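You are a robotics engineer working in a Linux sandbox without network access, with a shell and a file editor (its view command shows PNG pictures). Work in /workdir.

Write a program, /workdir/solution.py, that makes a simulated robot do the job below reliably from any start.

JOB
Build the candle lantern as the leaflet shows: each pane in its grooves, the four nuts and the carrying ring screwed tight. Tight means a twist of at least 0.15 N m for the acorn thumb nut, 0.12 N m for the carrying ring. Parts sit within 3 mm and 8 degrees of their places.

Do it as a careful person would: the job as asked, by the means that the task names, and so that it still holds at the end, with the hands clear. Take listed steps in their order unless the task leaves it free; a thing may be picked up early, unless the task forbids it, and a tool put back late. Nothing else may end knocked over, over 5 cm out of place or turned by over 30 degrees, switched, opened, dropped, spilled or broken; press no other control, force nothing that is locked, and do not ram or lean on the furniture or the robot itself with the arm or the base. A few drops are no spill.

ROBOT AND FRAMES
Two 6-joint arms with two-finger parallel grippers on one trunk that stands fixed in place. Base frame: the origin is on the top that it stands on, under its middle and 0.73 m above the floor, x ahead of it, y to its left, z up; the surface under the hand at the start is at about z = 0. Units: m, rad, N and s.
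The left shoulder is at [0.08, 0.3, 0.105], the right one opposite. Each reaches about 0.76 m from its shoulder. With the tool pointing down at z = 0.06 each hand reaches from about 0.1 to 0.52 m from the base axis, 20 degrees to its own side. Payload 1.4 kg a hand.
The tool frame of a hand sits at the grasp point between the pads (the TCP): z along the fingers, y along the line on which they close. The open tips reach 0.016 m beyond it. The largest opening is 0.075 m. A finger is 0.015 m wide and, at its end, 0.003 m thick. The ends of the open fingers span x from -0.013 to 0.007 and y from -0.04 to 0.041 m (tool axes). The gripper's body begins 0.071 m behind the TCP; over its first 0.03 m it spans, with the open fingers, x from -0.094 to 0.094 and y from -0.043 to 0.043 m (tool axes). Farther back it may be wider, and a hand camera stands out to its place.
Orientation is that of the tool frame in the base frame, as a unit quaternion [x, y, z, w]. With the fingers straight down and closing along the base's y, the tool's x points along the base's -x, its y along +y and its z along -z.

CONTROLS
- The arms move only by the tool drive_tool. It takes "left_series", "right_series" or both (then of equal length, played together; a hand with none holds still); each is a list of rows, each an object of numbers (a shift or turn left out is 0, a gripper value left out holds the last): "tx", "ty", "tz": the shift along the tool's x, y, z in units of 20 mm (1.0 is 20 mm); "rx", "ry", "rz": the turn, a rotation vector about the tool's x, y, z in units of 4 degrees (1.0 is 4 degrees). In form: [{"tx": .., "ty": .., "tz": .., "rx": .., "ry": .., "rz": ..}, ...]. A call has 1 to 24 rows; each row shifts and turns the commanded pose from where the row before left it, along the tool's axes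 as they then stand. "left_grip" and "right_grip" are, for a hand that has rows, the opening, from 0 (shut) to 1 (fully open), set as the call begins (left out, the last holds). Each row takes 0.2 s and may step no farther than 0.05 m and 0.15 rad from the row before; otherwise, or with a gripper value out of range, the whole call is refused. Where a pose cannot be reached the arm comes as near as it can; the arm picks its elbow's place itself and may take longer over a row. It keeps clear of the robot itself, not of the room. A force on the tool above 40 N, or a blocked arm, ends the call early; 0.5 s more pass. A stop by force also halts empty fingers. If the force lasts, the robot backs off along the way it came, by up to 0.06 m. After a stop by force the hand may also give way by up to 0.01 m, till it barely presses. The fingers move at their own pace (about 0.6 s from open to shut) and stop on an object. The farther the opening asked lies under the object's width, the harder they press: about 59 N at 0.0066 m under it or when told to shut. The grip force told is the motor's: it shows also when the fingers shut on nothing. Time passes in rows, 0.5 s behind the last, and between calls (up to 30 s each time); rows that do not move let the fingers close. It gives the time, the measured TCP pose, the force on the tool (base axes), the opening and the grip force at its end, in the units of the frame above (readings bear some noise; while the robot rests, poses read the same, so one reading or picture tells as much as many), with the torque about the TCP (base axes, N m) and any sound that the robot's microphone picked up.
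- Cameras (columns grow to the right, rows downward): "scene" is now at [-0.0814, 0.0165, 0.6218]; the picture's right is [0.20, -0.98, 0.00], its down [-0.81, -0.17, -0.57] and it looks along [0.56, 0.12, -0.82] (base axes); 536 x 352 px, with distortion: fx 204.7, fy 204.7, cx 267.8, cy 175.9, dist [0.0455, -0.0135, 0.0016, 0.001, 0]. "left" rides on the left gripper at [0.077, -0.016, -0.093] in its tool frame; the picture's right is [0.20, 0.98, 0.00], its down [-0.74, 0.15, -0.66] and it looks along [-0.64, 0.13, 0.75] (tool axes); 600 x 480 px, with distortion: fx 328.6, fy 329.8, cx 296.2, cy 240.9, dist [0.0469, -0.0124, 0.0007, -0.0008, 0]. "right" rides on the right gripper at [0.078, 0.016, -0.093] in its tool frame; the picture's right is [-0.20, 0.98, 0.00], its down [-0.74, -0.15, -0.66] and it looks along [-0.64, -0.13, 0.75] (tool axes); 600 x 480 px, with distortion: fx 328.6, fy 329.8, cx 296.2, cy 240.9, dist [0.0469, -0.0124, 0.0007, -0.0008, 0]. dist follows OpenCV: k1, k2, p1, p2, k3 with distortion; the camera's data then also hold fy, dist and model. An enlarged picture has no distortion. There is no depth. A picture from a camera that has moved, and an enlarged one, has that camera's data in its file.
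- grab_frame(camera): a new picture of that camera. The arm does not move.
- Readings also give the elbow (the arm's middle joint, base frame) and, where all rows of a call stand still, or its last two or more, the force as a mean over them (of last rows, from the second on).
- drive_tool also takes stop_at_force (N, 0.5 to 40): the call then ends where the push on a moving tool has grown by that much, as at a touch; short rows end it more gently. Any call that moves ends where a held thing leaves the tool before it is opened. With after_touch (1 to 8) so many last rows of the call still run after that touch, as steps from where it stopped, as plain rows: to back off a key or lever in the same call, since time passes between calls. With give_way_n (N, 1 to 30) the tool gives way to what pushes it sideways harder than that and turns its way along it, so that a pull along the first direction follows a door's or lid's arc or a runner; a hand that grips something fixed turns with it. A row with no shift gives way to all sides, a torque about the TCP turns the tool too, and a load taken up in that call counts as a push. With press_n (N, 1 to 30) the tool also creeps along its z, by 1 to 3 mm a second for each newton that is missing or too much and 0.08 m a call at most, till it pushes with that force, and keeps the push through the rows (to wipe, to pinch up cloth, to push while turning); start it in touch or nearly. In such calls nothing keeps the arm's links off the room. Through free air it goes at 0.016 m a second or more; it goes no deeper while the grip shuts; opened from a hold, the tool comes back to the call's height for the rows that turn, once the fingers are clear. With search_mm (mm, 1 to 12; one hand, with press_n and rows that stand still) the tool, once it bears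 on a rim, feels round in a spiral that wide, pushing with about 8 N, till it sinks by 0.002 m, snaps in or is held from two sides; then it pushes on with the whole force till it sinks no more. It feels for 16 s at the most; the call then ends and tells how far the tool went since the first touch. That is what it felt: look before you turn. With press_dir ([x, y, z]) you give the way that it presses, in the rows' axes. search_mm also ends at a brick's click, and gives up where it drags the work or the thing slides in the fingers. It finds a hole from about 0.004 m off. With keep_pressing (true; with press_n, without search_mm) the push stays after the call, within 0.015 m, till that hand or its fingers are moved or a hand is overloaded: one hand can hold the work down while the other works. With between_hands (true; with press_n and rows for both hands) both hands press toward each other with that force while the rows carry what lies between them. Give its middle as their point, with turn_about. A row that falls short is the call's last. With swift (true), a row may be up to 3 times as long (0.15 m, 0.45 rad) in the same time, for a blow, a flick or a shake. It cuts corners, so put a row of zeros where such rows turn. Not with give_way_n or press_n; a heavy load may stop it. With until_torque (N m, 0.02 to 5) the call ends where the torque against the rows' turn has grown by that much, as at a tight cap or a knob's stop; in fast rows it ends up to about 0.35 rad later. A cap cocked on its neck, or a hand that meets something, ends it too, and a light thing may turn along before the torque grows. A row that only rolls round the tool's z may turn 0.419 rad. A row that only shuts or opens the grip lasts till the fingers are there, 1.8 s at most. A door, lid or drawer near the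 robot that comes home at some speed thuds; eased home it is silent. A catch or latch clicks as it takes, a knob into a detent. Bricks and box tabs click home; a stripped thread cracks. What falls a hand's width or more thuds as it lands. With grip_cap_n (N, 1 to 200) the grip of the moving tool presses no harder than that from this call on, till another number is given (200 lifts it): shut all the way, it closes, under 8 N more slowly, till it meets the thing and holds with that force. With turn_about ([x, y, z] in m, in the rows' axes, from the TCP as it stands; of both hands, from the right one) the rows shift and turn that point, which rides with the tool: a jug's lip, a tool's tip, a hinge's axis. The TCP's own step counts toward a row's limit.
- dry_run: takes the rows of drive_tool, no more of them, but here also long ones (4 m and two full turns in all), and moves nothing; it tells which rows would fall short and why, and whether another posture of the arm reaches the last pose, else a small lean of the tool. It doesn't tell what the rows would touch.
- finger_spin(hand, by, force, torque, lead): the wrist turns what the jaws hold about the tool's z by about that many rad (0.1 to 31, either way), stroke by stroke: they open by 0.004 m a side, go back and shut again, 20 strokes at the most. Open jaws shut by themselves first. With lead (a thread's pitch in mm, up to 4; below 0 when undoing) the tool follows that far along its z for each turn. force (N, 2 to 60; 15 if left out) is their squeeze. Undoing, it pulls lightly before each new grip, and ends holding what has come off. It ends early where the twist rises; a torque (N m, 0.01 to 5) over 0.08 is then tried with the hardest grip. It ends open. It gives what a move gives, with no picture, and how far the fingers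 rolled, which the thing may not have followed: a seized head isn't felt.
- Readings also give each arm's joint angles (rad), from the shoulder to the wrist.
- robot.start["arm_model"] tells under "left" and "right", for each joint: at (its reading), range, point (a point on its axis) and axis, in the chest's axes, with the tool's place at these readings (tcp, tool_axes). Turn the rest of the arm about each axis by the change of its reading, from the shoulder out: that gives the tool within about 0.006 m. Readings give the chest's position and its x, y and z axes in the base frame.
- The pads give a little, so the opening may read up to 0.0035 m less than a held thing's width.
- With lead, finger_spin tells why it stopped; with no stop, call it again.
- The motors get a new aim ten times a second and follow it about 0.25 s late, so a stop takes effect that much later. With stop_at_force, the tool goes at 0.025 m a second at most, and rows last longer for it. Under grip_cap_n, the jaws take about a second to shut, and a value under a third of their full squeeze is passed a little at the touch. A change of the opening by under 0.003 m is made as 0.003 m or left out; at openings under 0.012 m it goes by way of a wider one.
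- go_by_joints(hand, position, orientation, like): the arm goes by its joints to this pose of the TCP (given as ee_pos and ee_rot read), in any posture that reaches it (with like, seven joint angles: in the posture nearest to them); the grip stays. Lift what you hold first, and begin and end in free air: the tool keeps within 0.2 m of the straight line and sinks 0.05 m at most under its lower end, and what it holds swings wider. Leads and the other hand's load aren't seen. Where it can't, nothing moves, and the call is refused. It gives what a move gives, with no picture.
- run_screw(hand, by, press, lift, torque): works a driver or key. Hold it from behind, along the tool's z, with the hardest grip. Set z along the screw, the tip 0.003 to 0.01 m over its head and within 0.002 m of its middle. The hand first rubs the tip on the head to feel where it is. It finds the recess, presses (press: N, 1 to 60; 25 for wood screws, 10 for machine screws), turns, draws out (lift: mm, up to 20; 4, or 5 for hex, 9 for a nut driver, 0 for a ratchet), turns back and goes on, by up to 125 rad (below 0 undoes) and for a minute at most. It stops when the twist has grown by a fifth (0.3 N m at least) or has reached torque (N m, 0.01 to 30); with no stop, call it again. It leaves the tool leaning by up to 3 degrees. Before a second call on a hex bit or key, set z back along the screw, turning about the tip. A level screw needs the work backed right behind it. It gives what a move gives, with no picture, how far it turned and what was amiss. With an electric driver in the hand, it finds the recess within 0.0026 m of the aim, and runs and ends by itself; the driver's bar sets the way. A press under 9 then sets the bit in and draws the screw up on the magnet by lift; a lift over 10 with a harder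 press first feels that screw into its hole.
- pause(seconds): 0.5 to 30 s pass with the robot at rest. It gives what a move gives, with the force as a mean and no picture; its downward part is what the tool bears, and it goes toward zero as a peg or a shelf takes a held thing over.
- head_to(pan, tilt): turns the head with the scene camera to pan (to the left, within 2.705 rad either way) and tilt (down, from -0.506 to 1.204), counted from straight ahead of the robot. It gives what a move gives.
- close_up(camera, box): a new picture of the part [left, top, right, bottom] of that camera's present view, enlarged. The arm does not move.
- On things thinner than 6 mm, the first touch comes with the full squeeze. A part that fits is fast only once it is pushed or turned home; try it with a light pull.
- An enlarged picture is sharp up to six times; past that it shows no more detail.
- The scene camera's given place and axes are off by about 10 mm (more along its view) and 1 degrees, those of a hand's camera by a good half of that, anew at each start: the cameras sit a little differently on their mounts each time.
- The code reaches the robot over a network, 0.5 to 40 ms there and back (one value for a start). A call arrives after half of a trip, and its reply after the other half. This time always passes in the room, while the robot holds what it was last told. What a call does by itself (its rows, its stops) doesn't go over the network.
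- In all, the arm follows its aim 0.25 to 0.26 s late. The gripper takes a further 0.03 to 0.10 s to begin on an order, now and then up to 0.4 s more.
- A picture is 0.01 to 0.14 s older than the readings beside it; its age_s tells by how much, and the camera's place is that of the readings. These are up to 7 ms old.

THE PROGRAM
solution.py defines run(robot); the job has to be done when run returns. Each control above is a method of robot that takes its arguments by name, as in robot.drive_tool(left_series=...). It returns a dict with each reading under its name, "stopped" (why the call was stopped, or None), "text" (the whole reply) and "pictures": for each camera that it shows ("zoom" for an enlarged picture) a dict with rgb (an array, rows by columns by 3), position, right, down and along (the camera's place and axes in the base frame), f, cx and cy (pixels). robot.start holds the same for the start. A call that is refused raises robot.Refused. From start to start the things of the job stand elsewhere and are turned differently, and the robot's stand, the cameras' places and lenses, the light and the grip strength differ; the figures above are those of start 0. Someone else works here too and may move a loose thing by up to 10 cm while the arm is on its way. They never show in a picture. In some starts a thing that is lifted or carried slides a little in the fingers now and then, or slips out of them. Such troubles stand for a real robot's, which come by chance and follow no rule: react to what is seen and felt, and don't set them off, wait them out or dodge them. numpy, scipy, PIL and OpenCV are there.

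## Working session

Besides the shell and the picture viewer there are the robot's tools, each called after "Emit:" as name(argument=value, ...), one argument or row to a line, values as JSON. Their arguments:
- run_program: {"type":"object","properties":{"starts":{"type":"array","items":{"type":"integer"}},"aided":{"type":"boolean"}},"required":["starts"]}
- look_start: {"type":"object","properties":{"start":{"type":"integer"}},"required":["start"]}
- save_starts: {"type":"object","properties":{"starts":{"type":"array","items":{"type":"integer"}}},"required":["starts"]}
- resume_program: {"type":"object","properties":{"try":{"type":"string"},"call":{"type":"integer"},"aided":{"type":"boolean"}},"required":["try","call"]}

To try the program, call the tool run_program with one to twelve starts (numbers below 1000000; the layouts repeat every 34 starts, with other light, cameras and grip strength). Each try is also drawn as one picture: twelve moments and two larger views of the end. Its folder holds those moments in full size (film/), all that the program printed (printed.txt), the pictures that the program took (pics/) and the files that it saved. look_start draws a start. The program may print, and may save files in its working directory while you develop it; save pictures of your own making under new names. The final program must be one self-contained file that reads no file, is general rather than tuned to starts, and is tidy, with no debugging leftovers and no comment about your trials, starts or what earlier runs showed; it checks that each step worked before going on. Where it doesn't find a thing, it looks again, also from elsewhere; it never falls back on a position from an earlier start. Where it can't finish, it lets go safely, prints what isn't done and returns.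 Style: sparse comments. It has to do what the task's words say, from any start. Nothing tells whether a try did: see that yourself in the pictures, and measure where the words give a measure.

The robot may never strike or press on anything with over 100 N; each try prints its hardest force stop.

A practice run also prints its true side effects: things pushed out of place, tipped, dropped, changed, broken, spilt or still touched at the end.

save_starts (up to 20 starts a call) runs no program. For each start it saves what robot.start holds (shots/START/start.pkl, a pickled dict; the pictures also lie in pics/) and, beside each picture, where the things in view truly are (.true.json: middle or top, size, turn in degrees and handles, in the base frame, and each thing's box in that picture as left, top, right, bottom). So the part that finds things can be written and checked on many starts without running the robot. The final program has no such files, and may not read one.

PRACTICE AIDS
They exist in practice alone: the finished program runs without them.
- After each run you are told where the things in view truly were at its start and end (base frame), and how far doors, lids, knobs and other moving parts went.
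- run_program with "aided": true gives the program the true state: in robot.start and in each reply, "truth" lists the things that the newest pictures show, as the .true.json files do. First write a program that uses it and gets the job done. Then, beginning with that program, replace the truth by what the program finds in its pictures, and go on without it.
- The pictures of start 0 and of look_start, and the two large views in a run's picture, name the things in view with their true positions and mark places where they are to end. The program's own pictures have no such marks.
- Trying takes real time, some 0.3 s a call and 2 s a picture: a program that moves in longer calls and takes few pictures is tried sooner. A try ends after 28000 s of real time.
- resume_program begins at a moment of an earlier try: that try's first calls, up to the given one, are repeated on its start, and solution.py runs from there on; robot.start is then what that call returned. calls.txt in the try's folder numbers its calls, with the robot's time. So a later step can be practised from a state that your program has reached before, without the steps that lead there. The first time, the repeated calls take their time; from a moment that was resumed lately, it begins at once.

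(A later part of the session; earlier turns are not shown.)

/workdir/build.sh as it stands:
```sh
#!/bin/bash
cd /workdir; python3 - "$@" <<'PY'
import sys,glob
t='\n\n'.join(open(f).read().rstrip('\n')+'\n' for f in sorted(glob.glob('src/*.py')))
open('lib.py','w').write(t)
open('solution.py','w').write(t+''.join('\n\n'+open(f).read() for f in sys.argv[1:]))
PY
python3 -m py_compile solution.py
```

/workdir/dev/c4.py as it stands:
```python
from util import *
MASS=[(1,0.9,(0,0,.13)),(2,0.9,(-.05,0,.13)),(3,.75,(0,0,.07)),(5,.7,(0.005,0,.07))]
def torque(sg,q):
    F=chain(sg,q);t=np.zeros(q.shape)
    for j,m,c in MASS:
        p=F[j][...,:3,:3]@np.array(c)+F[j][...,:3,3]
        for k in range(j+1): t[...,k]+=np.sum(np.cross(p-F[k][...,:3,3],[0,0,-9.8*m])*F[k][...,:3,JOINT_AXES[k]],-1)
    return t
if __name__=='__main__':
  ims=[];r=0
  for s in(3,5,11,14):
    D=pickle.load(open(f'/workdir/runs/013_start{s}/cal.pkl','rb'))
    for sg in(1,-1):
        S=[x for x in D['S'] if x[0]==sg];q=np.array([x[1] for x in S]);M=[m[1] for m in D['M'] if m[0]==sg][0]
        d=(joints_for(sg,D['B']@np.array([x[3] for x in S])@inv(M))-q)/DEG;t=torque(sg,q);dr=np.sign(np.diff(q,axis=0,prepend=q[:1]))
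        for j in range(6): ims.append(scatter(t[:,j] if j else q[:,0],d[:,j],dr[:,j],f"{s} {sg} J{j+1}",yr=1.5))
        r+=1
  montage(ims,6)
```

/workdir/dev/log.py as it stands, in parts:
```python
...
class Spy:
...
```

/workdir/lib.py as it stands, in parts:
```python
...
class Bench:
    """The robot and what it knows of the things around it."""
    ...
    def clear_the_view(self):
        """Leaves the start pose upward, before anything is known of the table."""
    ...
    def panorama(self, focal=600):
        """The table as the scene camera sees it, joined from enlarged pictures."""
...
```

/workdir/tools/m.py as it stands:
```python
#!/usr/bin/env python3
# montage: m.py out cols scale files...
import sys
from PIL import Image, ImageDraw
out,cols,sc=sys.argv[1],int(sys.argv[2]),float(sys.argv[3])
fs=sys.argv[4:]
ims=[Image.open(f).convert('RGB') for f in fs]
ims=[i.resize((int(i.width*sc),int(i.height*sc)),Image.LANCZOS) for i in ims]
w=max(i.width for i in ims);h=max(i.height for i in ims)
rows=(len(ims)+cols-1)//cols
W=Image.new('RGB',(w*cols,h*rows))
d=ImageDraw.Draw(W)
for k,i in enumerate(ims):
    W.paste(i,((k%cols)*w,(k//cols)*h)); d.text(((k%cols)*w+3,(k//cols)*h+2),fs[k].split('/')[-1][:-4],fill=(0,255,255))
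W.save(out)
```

```bash
cd /workdir && cat dev/log.py dev/r1.py dev/util.py
```

```text
import pickle, time, sys
np.set_printoptions(precision=2, suppress=True, linewidth=220)
QUIET = ["sight", "mount", "parked", "pano"]; T0 = time.time(); NLOG = [0]; ROBOT = [None]
def mmdeg(x): return np.r_[x[:3] * 1000, x[3:] / DEG]
def overlay(fit, view):
    im = (255 * (view.rgb / 255) ** 0.7).astype(np.uint8)
    for t in fit.traces:
        if t.view is view:
            for p, a in zip(t.uv, t.agreement()): cv2.circle(im, tuple(np.round(p * 4).astype(int)), 3, (0, 255, 0) if a else (255, 0, 0), -1, cv2.LINE_AA, 2)
    return im
def log(*a, fit=None, views=None, keep=True):
    NLOG[0] += 1
    if a[0] not in QUIET or (fit is not None and keep): print(f"[{NLOG[0]} c{ROBOT[0].n if ROBOT[0] else 0} {time.time() - T0:.0f}s cpu{time.process_time():.0f}]", *[round(float(x), 3) if isinstance(x, (float, np.floating)) else x for x in a], flush=True)
    if fit is not None and keep:
        views = views or list(dict.fromkeys(t.view for t in fit.traces))
        if views:
            ims = [overlay(fit, v) for v in views]; h = max(i.shape[0] for i in ims)
            cv2.imwrite(f"L{NLOG[0]:04d}_{a[0].replace(' ', '_')}.jpg", np.hstack([np.pad(i, ((0, h - i.shape[0]), (0, 0), (0, 0))) for i in ims])[..., ::-1])
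class Spy:
    def __init__(s, robot): s.r = robot; s.n = 0; s.start = robot.start; s.Refused = robot.Refused; s.truth = robot.start.get("truth") or []; s.last = robot.start; ROBOT[0] = s
    def __getattr__(s, k):
        if k.startswith("__"): raise AttributeError(k)
        def call(**kw):
            r = getattr(s.r, k)(**kw); s.n += 1; s.last = r
            if r.get("truth") and r.get("pictures"): s.truth = r["truth"]
            if r.get("stopped") or "reach" in r["text"] or "sound" in r["text"].lower(): print("   !!", s.n, k, r.get("stopped"), [l for l in r["text"].split("\n") if "reach" in l or "sound" in l.lower()], flush=True)
            return r
        return call
KINDS = dict(base="base", socket="socket", candle="wax", post="post", pane="pane", roof="roof", nut="nut", ring="ring")
def kind_of(t): return [k for k, w in KINDS.items() if w in t["name"].split()][0]
def truth_pose(t):
    k = kind_of(t); x, y, z = t["centre"]; yaw = t.get("yaw", 0) * DEG
    if k == "post": return flat(x, y, yaw + PI / 2, z) @ turn(Y, PI / 2) @ shift(z=-POST_LENGTH / 2)
    return flat(x, y, yaw, 0.006 if k == "pane" else 0)
def run(robot):
    robot = Spy(robot); b = Bench(robot)
    b.base = Frame("base", shape=SHAPES["base"]); b.calibration = Calibration(b.arms, b.head, b.base)
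    for arm in b.arms: log("mount", b.find_mount(arm, arm.camera.whole), mmdeg(to_twist(inv(arm.mount) @ arm.camera.frame.T)))
    b.clear_the_view(); truth = robot.truth; log("parked", [a.q - b.parking(a) for a in b.arms])
    v = b.panorama(); cv2.imwrite("pano.png", v.rgb[..., ::-1]); log("pano", v.size, len(truth))
    D = dict(truth=truth, pano=dict(f=v.f[0], cx=v.centre[0], cy=v.centre[1], **dict(zip(("right", "down", "along", "position"), v.told[:3].T))), q=[a.q for a in b.arms])
    pickle.dump(D, open("pano.pkl", "wb"))
    for t in truth:
        if kind_of(t) == "base": b.base.T = truth_pose(t); b.things.append(b.base); B = b.base.T
        else: b.things.append(Frame(kind_of(t), truth_pose(t), shape=SHAPES[kind_of(t)]))
    b.calibration.places.clear(); b.calibration.base_moved()
    b.sight_base(None, 1)
    for arm in b.arms: b.calibrate(arm, 16); b.park(arm)
    log("misses", b.misses, "base", mmdeg(to_twist(B @ inv(B)))[:0], (b.base.T - B)[:2, 3] * 1000, wrap(yaw_of(b.base.T) - yaw_of(B)) / DEG, "head", mmdeg(b.calibration.head_error))
    for a in b.arms: print(a.errors[:6] / DEG, a.errors[6:12] / DEG, mmdeg(a.errors[12:18]), mmdeg(a.errors[18:]))
    D.update(head=b.head.frame.T, base=b.base.T, errors=[a.errors for a in b.arms]); pickle.dump(D, open("pano.pkl", "wb"))
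    c = b.calibration; pickle.dump(dict(S=[(s[0].side if s[0] else 0,) + s[1:] for s in c.sightings], M=[(m[0].side,) + m[1:] for m in c.mounts], mount={a.side: a.mount for a in b.arms}, B=B, told=b.head.told), open("cal.pkl", "wb"))
import sys; sys.path.insert(0,'/workdir')
from lib import *
import pickle
from PIL import Image
np.set_printoptions(precision=2,suppress=True,linewidth=200)
def overlay(fit,view,sc=1,crop=False,gamma=0.7):
    im=cv2.resize((255*(view.rgb/255)**gamma).astype(np.uint8),None,fx=sc,fy=sc,interpolation=cv2.INTER_CUBIC)
    U=[]
    for t in fit.traces:
        if t.view is view:
            U.append(t.uv)
            for p,a in zip(t.uv,t.agreement()): cv2.circle(im,tuple(np.round(((p+0.5)*sc-0.5)*4).astype(int)),4,(0,255,0) if a else (255,0,0),-1,cv2.LINE_AA,2)
    if crop and U:
        U=np.vstack(U)*sc;a=np.maximum(U.min(0)-25,0).astype(int);b=(U.max(0)+25).astype(int);im=im[a[1]:b[1],a[0]:b[0]]
    return im
def montage(ims,cols,f='/tmp/a.png'):
    w=max(i.shape[1] for i in ims);h=max(i.shape[0] for i in ims);W=np.zeros((h*((len(ims)+cols-1)//cols),w*cols,3),np.uint8)
    for k,i in enumerate(ims): W[k//cols*h:k//cols*h+i.shape[0],k%cols*w:k%cols*w+i.shape[1]]=i
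    Image.fromarray(W).save(f)
def mmdeg(x): return np.r_[x[:3]*1000,x[3:]/DEG]
def readpose(r,side):
    T=shift(*r[side+'_ee_pos']);T[:3,:3]=Rotation.from_quat(r[side+'_ee_rot']).as_matrix();return T
from scipy.spatial import cKDTree
def refine(build,p0,sig,cases,its=6,width=4,names=None,prior=None):
    """cases: list of (views, bodies(to get shape), free dict, others). params in mm."""
    p=np.array(p0,float);n=len(p);sig=np.array(sig,float)
    for it in range(its):
        S=build(p);SP=[build(p+0.03*e) for e in np.eye(n)];A=np.diag(1/sig**2);b=-(p-p0)/sig**2;Q=[];fits=[]
        for views,bodies,free,others in cases:
            for o in bodies:o.shape=S
            f=Fit(views,[bodies],free,others,search=it==0);q=f.quality(*bodies);Q.append(q);fits.append(f)
            if q<0.4: f.undo();continue
            m=len(f.x);AA=np.zeros((n+m,n+m));bb=np.zeros(n+m);AA[n:,n:]=np.eye(m)
            for t in f.traces:
                T=t.body.pose;eye=apply(inv(T),t.view.frame.pose[:3,3]);t.match(0,width if it<its/2 else 3);cols=[]
                for s in SP:
                    o=s.outline(eye);k=cKDTree(o[:,:6]*[1,1,1,.002,.002,.002]).query(t.rows[:,:6]*[1,1,1,.002,.002,.002])[1]
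                    cols.append(np.sum(((o[k,:3]-t.rows[:,:3])@T[:3,:3].T)*t.slope,1)/0.03)
                C=np.column_stack(cols);ok=abs(C).max(1)<2.5*MM*norm(t.slope)
                J=np.c_[C,t.jacobian(f.frames)*f.sigmas]/t.sigma[:,None];w=t.weight(width if it<its/2 else 2)*ok
                AA+=J.T*w@J;bb+=J.T*w@t.miss()
            K=AA[:n,n:]@np.linalg.inv(AA[n:,n:]);A+=AA[:n,:n]-K@AA[n:,:n];b+=bb[:n]-K@bb[n:]
        p+=np.linalg.solve(A,b);print(it,np.round(np.median(Q),2),np.round(np.min(Q),2),p,flush=True)
    print('sd',np.sqrt(np.diag(np.linalg.inv(A))))
    return p,fits
def scatter(x,y,c=None,title='',w=260,h=150,yr=None):
    im=np.full((h,w,3),255,np.uint8);x=np.asarray(x,float);y=np.asarray(y,float)
    lo,hi=(y.min(),y.max()+1e-9) if yr is None else (np.median(y)-yr,np.median(y)+yr)
    if x.min()<0<x.max(): u=int(10-x.min()/np.ptp(x)*(w-20));cv2.line(im,(u,0),(u,h),(200,200,200))
    for i in range(len(x)): cv2.circle(im,(int(10+(x[i]-x.min())/(np.ptp(x)+1e-9)*(w-20)),int(h-8-(y[i]-lo)/(hi-lo)*(h-28))),3,(0,0,0) if c is None else (255,0,0) if c[i]>0 else (0,0,255),-1)
    cv2.putText(im,f'{title} x{x.min():.2f}..{x.max():.2f} y{lo:.1f}..{hi:.1f}',(2,12),0,0.38,(0,90,0));cv2.rectangle(im,(0,0),(w-1,h-1),(128,128,128));return im
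```

View /workdir/runs/013_start3/pano.png

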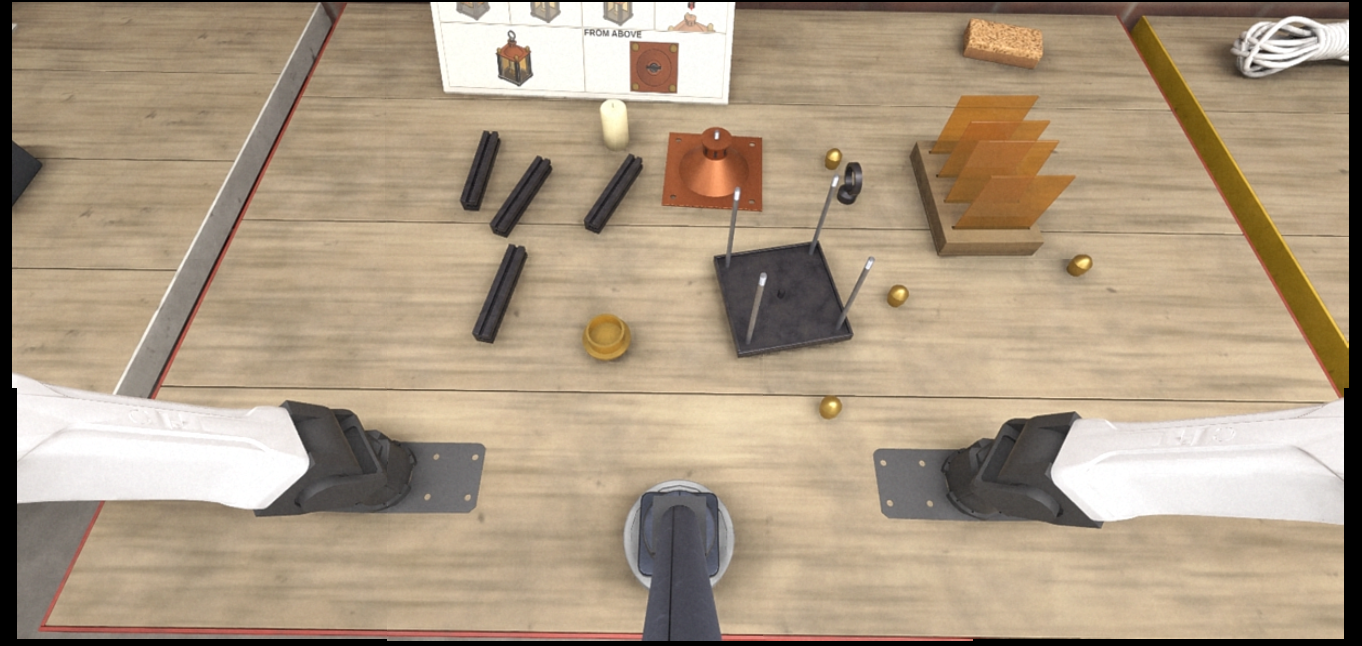

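```bash
cd /workdir && cat dev/c6.py; cat runs/013_start3/printed.txt | head -60; python3 -c "
import pickle
D=pickle.load(open('runs/013_start3/pano.pkl','rb'))
for t in D['truth']: print(t)
"
```

```text
from util import *
from c4 import torque
import glob
DS=[]
for f in sorted(glob.glob('/workdir/runs/013_*/cal.pkl')):
    D=pickle.load(open(f,'rb'))
    for sg in(1,-1):
        S=[x for x in D['S'] if x[0]==sg];m=[m for m in D['M'] if m[0]==sg][0]
        DS.append(dict(n=f.split('/')[-2][9:]+'LR'[sg<0],sg=sg,q=np.array([x[1] for x in S]),seen=np.array([x[3] for x in S]),W=np.array([x[4] for x in S]),Mf=m[1],Wf=m[2],M=D['mount'][sg],B=D['B']))
out=pickle.load(open('/tmp/cal.pkl','rb'))
for d in('006_start6','006_start1'):
  for sg in(1,-1):
    D=[o for o in out if o['d']==d and o['sg']==sg and o['Q']>.7];M=D[0]['M']
    DS.append(dict(n=d[9:]+'LR'[sg<0],sg=sg,q=joints_for(sg,np.array([o['told'] for o in D])@inv(M)),seen=inv(D[0]['base'])@np.array([o['cam'] for o in D]),W=np.array([Calibration.weight(o['A'],spread(.4,.4,.5,.08,.08,.08)) for o in D]),Mf=D[0]['Mf'],Wf=Calibration.weight(D[0]['Af'],spread(.2,.2,.5,.1,.1,.1)),M=M,B=D[0]['base']))
def fit(D,extra):
    S=dict(o=np.array([1,1,1,2.5,2.5,2.5])*DEG,m=spread(3.5,3.5,7,.5,.5,.5),w=spread(.4,.4,.1,.01,.01,.4));S.update(extra);keys=list(S);sig=np.concatenate([S[k] for k in keys])
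    q=D['q'];sg=D['sg'];tq=torque(sg,q);dr=np.sign(np.diff(q,axis=0,prepend=q[:1]))
    def miss(x):
        P=lambda k:(x*sig)[:,None,6*keys.index(k):6*keys.index(k)+6] if k in keys else np.zeros((len(x),1,6))
        qq=q+P('o')+P('s')*tq+P('l')*dr+P('g')*q+P('n')*np.tanh(tq/np.array([1,.3,.3,.05,.03,.005]))+P('c')*np.sin(q)+P('e')*np.cos(q)+P('c2')*np.sin(2*q)+P('e2')*np.cos(2*q)
        T=SHOULDER[sg]@from_twist(P('b'))
        for k in range(6): T=T@turn(JOINT_AXES[k],qq[...,k])@LINKS[k]@from_twist(P('k%d'%k))
        M=D['M']@from_twist(P('m'));e=to_twist(inv(D['B']@from_twist(P('w'))@D['seen'])@T@M)
        return np.concatenate([(D['W']@e[...,None])[...,0],to_twist(inv(D['Mf'])@M)@D['Wf'].T],1)
    x=np.zeros(len(sig))
    for tol in(100,20,8,8,8):
        m=miss(x+np.r_[np.zeros((1,len(x))),1e-3*np.eye(len(x))]);w=1/np.sqrt(1+(m[0]**2).sum(1,keepdims=True)/tol**2)
        J=((m[1:]-m[0])*w*1e3).reshape(len(x),-1);H=J@J.T+np.eye(len(x));x=x-np.linalg.solve(H,J@(m[0]*w).ravel()+x)
    m=miss(x[None])[0];return (64*np.log(1+(m**2).sum(1)/64)).sum()+x@x+np.linalg.slogdet(H)[1],dict(zip(keys,(x*sig).reshape(-1,6))),norm(m)
f6=lambda v:np.full(6,v*DEG)
sag=np.array([0,.002,.003,.012,.02,0.1]);lk={'k%d'%k:spread(.7,.7,.7,.25,.25,.25) for k in range(5)}
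if __name__=='__main__':
  print(' '*12,[D['n'] for D in DS])
  for name,e in dict(plain={},sag=dict(s=sag),lash=dict(l=f6(.2)),sgn=dict(n=f6(.4)),gain=dict(g=f6(1)),harm=dict(c=f6(1),e=f6(1)),harm2=dict(c2=f6(.5),e2=f6(.5)),base=dict(b=spread(5,5,3,.6,.6,.6)),bpos=dict(b=spread(8,8,.1,.01,.01,.01)),btilt=dict(b=spread(.1,.1,.1,1,1,.01)),links=lk,blinks=dict(b=spread(5,5,3,.6,.6,.6),**lk),bsag=dict(s=sag,b=spread(5,5,3,.6,.6,.6)),bharm=dict(c=f6(1),e=f6(1),b=spread(5,5,3,.6,.6,.6))).items():
    c=np.array([fit(D,e)[0] for D in DS]);print(f'{name:8s}',int(c.sum()),c.astype(int))
[38 c82 136s cpu4] misses [ 4.54  2.36  2.71  1.03  3.57  2.09  0.91  1.28  1.37  2.41  1.69  1.4   1.43  1.47  2.78  1.76 20.47  2.6   2.56  5.26  3.08  1.24  2.31 26.34  3.96  3.22  1.97  0.98  2.6   3.14  1.07  9.68  0.34  1.26  3.38] base [] [12.19  3.42] 0.666 head [-1.89 -8.47  0.75  0.83 -0.22 -1.29]
[ 0.65  0.84 -0.16 -1.09  0.94  0.73] [ 0.    0.04 -0.03  0.35  0.54  0.  ] [ 1.16  1.64 -0.33  0.51 -1.33  0.12] [ 3.47  4.1  -2.96  0.02  0.13  0.02]
[ 0.47 -0.05 -0.99 -3.42 -0.58  4.54] [ 0.    0.08  0.16 -0.41  1.23  0.  ] [-1.99 -1.85  0.84  0.09 -0.32  0.09] [  0.47   1.69 -12.87   0.12  -0.37   0.57]
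{'name': 'lantern base', 'centre': [0.268, -0.115, 0.079], 'size': [0.132, 0.132, 0.157], 'yaw': 101.0, 'tilt': 0, 'foot_top_z': [0.0, 0.157]}
{'name': 'candle socket', 'centre': [0.211, 0.083, 0.018], 'size': [0.054, 0.054, 0.036], 'yaw': -75.0, 'tilt': 0, 'foot_top_z': [0.0, 0.036]}
{'name': 'wax candle', 'centre': [0.526, 0.093, 0.032], 'size': [0.035, 0.035, 0.064], 'yaw': -158.0, 'tilt': 0, 'foot_top_z': [0.0, 0.064]}
{'name': 'grooved corner post', 'centre': [0.427, 0.089, 0.01], 'size': [0.02, 0.02, 0.125], 'yaw': -114.0, 'tilt': 90, 'foot_top_z': [0.0, 0.02]}
{'name': 'amber pane', 'centre': [0.361, -0.38, 0.067], 'size': [0.093, 0.003, 0.123], 'yaw': -89.0, 'tilt': 3, 'foot_top_z': [0.006, 0.129]}
{'name': 'grooved corner post', 'centre': [0.273, 0.212, 0.01], 'size': [0.02, 0.02, 0.125], 'yaw': -100.0, 'tilt': 90, 'foot_top_z': [0.0, 0.02]}
{'name': 'amber pane', 'centre': [0.408, -0.379, 0.067], 'size': [0.093, 0.003, 0.123], 'yaw': -89.0, 'tilt': 3, 'foot_top_z': [0.006, 0.129]}
{'name': 'grooved corner post', 'centre': [0.42, 0.209, 0.01], 'size': [0.02, 0.02, 0.125], 'yaw': -111.0, 'tilt': 90, 'foot_top_z': [0.0, 0.02]}
{'name': 'amber pane', 'centre': [0.445, -0.378, 0.067], 'size': [0.093, 0.003, 0.123], 'yaw': -89.0, 'tilt': 3, 'foot_top_z': [0.006, 0.129]}
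{'name': 'grooved corner post', 'centre': [0.464, 0.27, 0.01], 'size': [0.02, 0.02, 0.125], 'yaw': -94.0, 'tilt': 90, 'foot_top_z': [0.0, 0.02]}
{'name': 'amber pane', 'centre': [0.487, -0.377, 0.067], 'size': [0.093, 0.003, 0.123], 'yaw': -89.0, 'tilt': 3, 'foot_top_z': [0.006, 0.129]}
{'name': 'lantern roof', 'centre': [0.477, -0.042, 0.037], 'size': [0.132, 0.132, 0.073], 'yaw': 177.0, 'tilt': 0, 'foot_top_z': [0.0, 0.073]}
{'name': 'acorn thumb nut', 'centre': [0.491, -0.205, 0.015], 'size': [0.022, 0.022, 0.029], 'yaw': -61.0, 'tilt': 0, 'foot_top_z': [0.0, 0.029]}
{'name': 'acorn thumb nut', 'centre': [0.322, -0.486, 0.015], 'size': [0.022, 0.022, 0.029], 'yaw': -166.0, 'tilt': 0, 'foot_top_z': [0.0, 0.029]}
{'name': 'acorn thumb nut', 'centre': [0.274, -0.255, 0.015], 'size': [0.022, 0.022, 0.029], 'yaw': -172.0, 'tilt': 0, 'foot_top_z': [0.0, 0.029]}
{'name': 'acorn thumb nut', 'centre': [0.135, -0.159, 0.015], 'size': [0.022, 0.022, 0.029], 'yaw': -147.0, 'tilt': 0, 'foot_top_z': [0.0, 0.029]}
```

```bash
cd /workdir && ls shots/0 shots/0/pics && python3 tools/m.py /tmp/a.png 5 0.62 $(for i in $(seq 0 19); do ls shots/$i/pics/*scene.png; done) && echo ok
```

```text
shots/0:
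pics
start.pkl

shots/0/pics:
000_left.json
000_left.png
000_left.true.json
000_right.json
000_right.png
000_right.true.json
000_scene.json
000_scene.png
000_scene.true.json
ok
```

View /tmp/a.png

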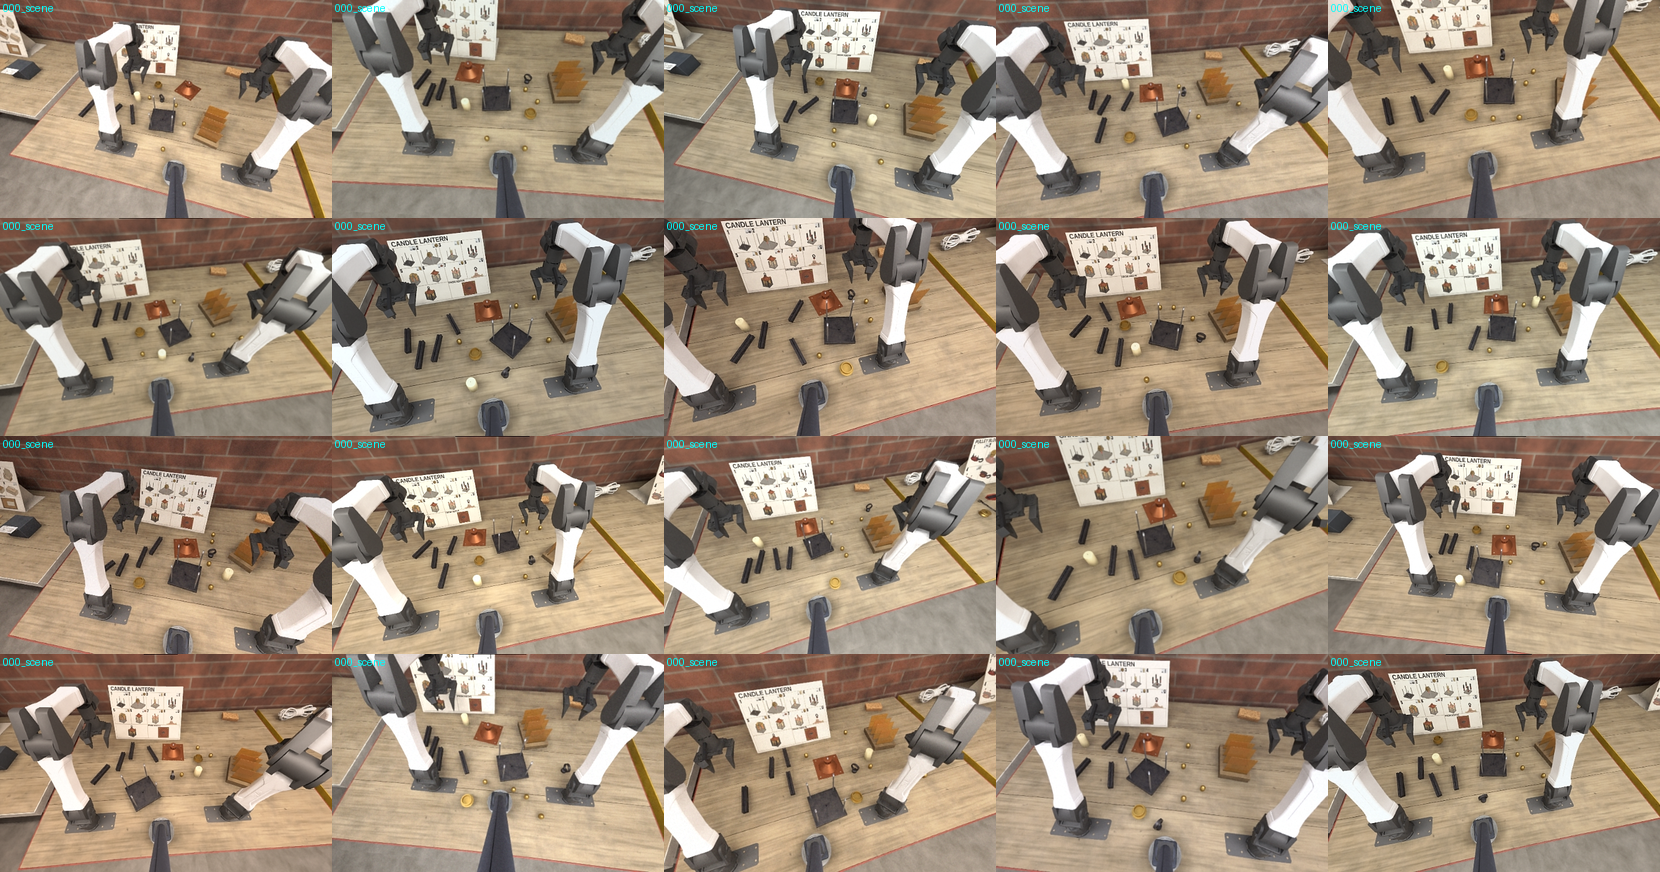

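```bash
cd /workdir && cat > dev/r2.py <<'EOF'
def run(robot):
    robot = Spy(robot); b = Bench(robot)
    b.clear_the_view(); truth = robot.truth
    v = b.panorama(); cv2.imwrite("pano.png", v.rgb[..., ::-1])
    D = dict(truth=truth, pano=dict(f=v.f[0], cx=v.centre[0], cy=v.centre[1], **dict(zip(("right", "down", "along", "position"), v.told[:3].T))), q=[a.q for a in b.arms])
    pickle.dump(D, open("pano.pkl", "wb"))
EOF
./build.sh dev/log.py dev/r2.py
```

```text
(no output)
```

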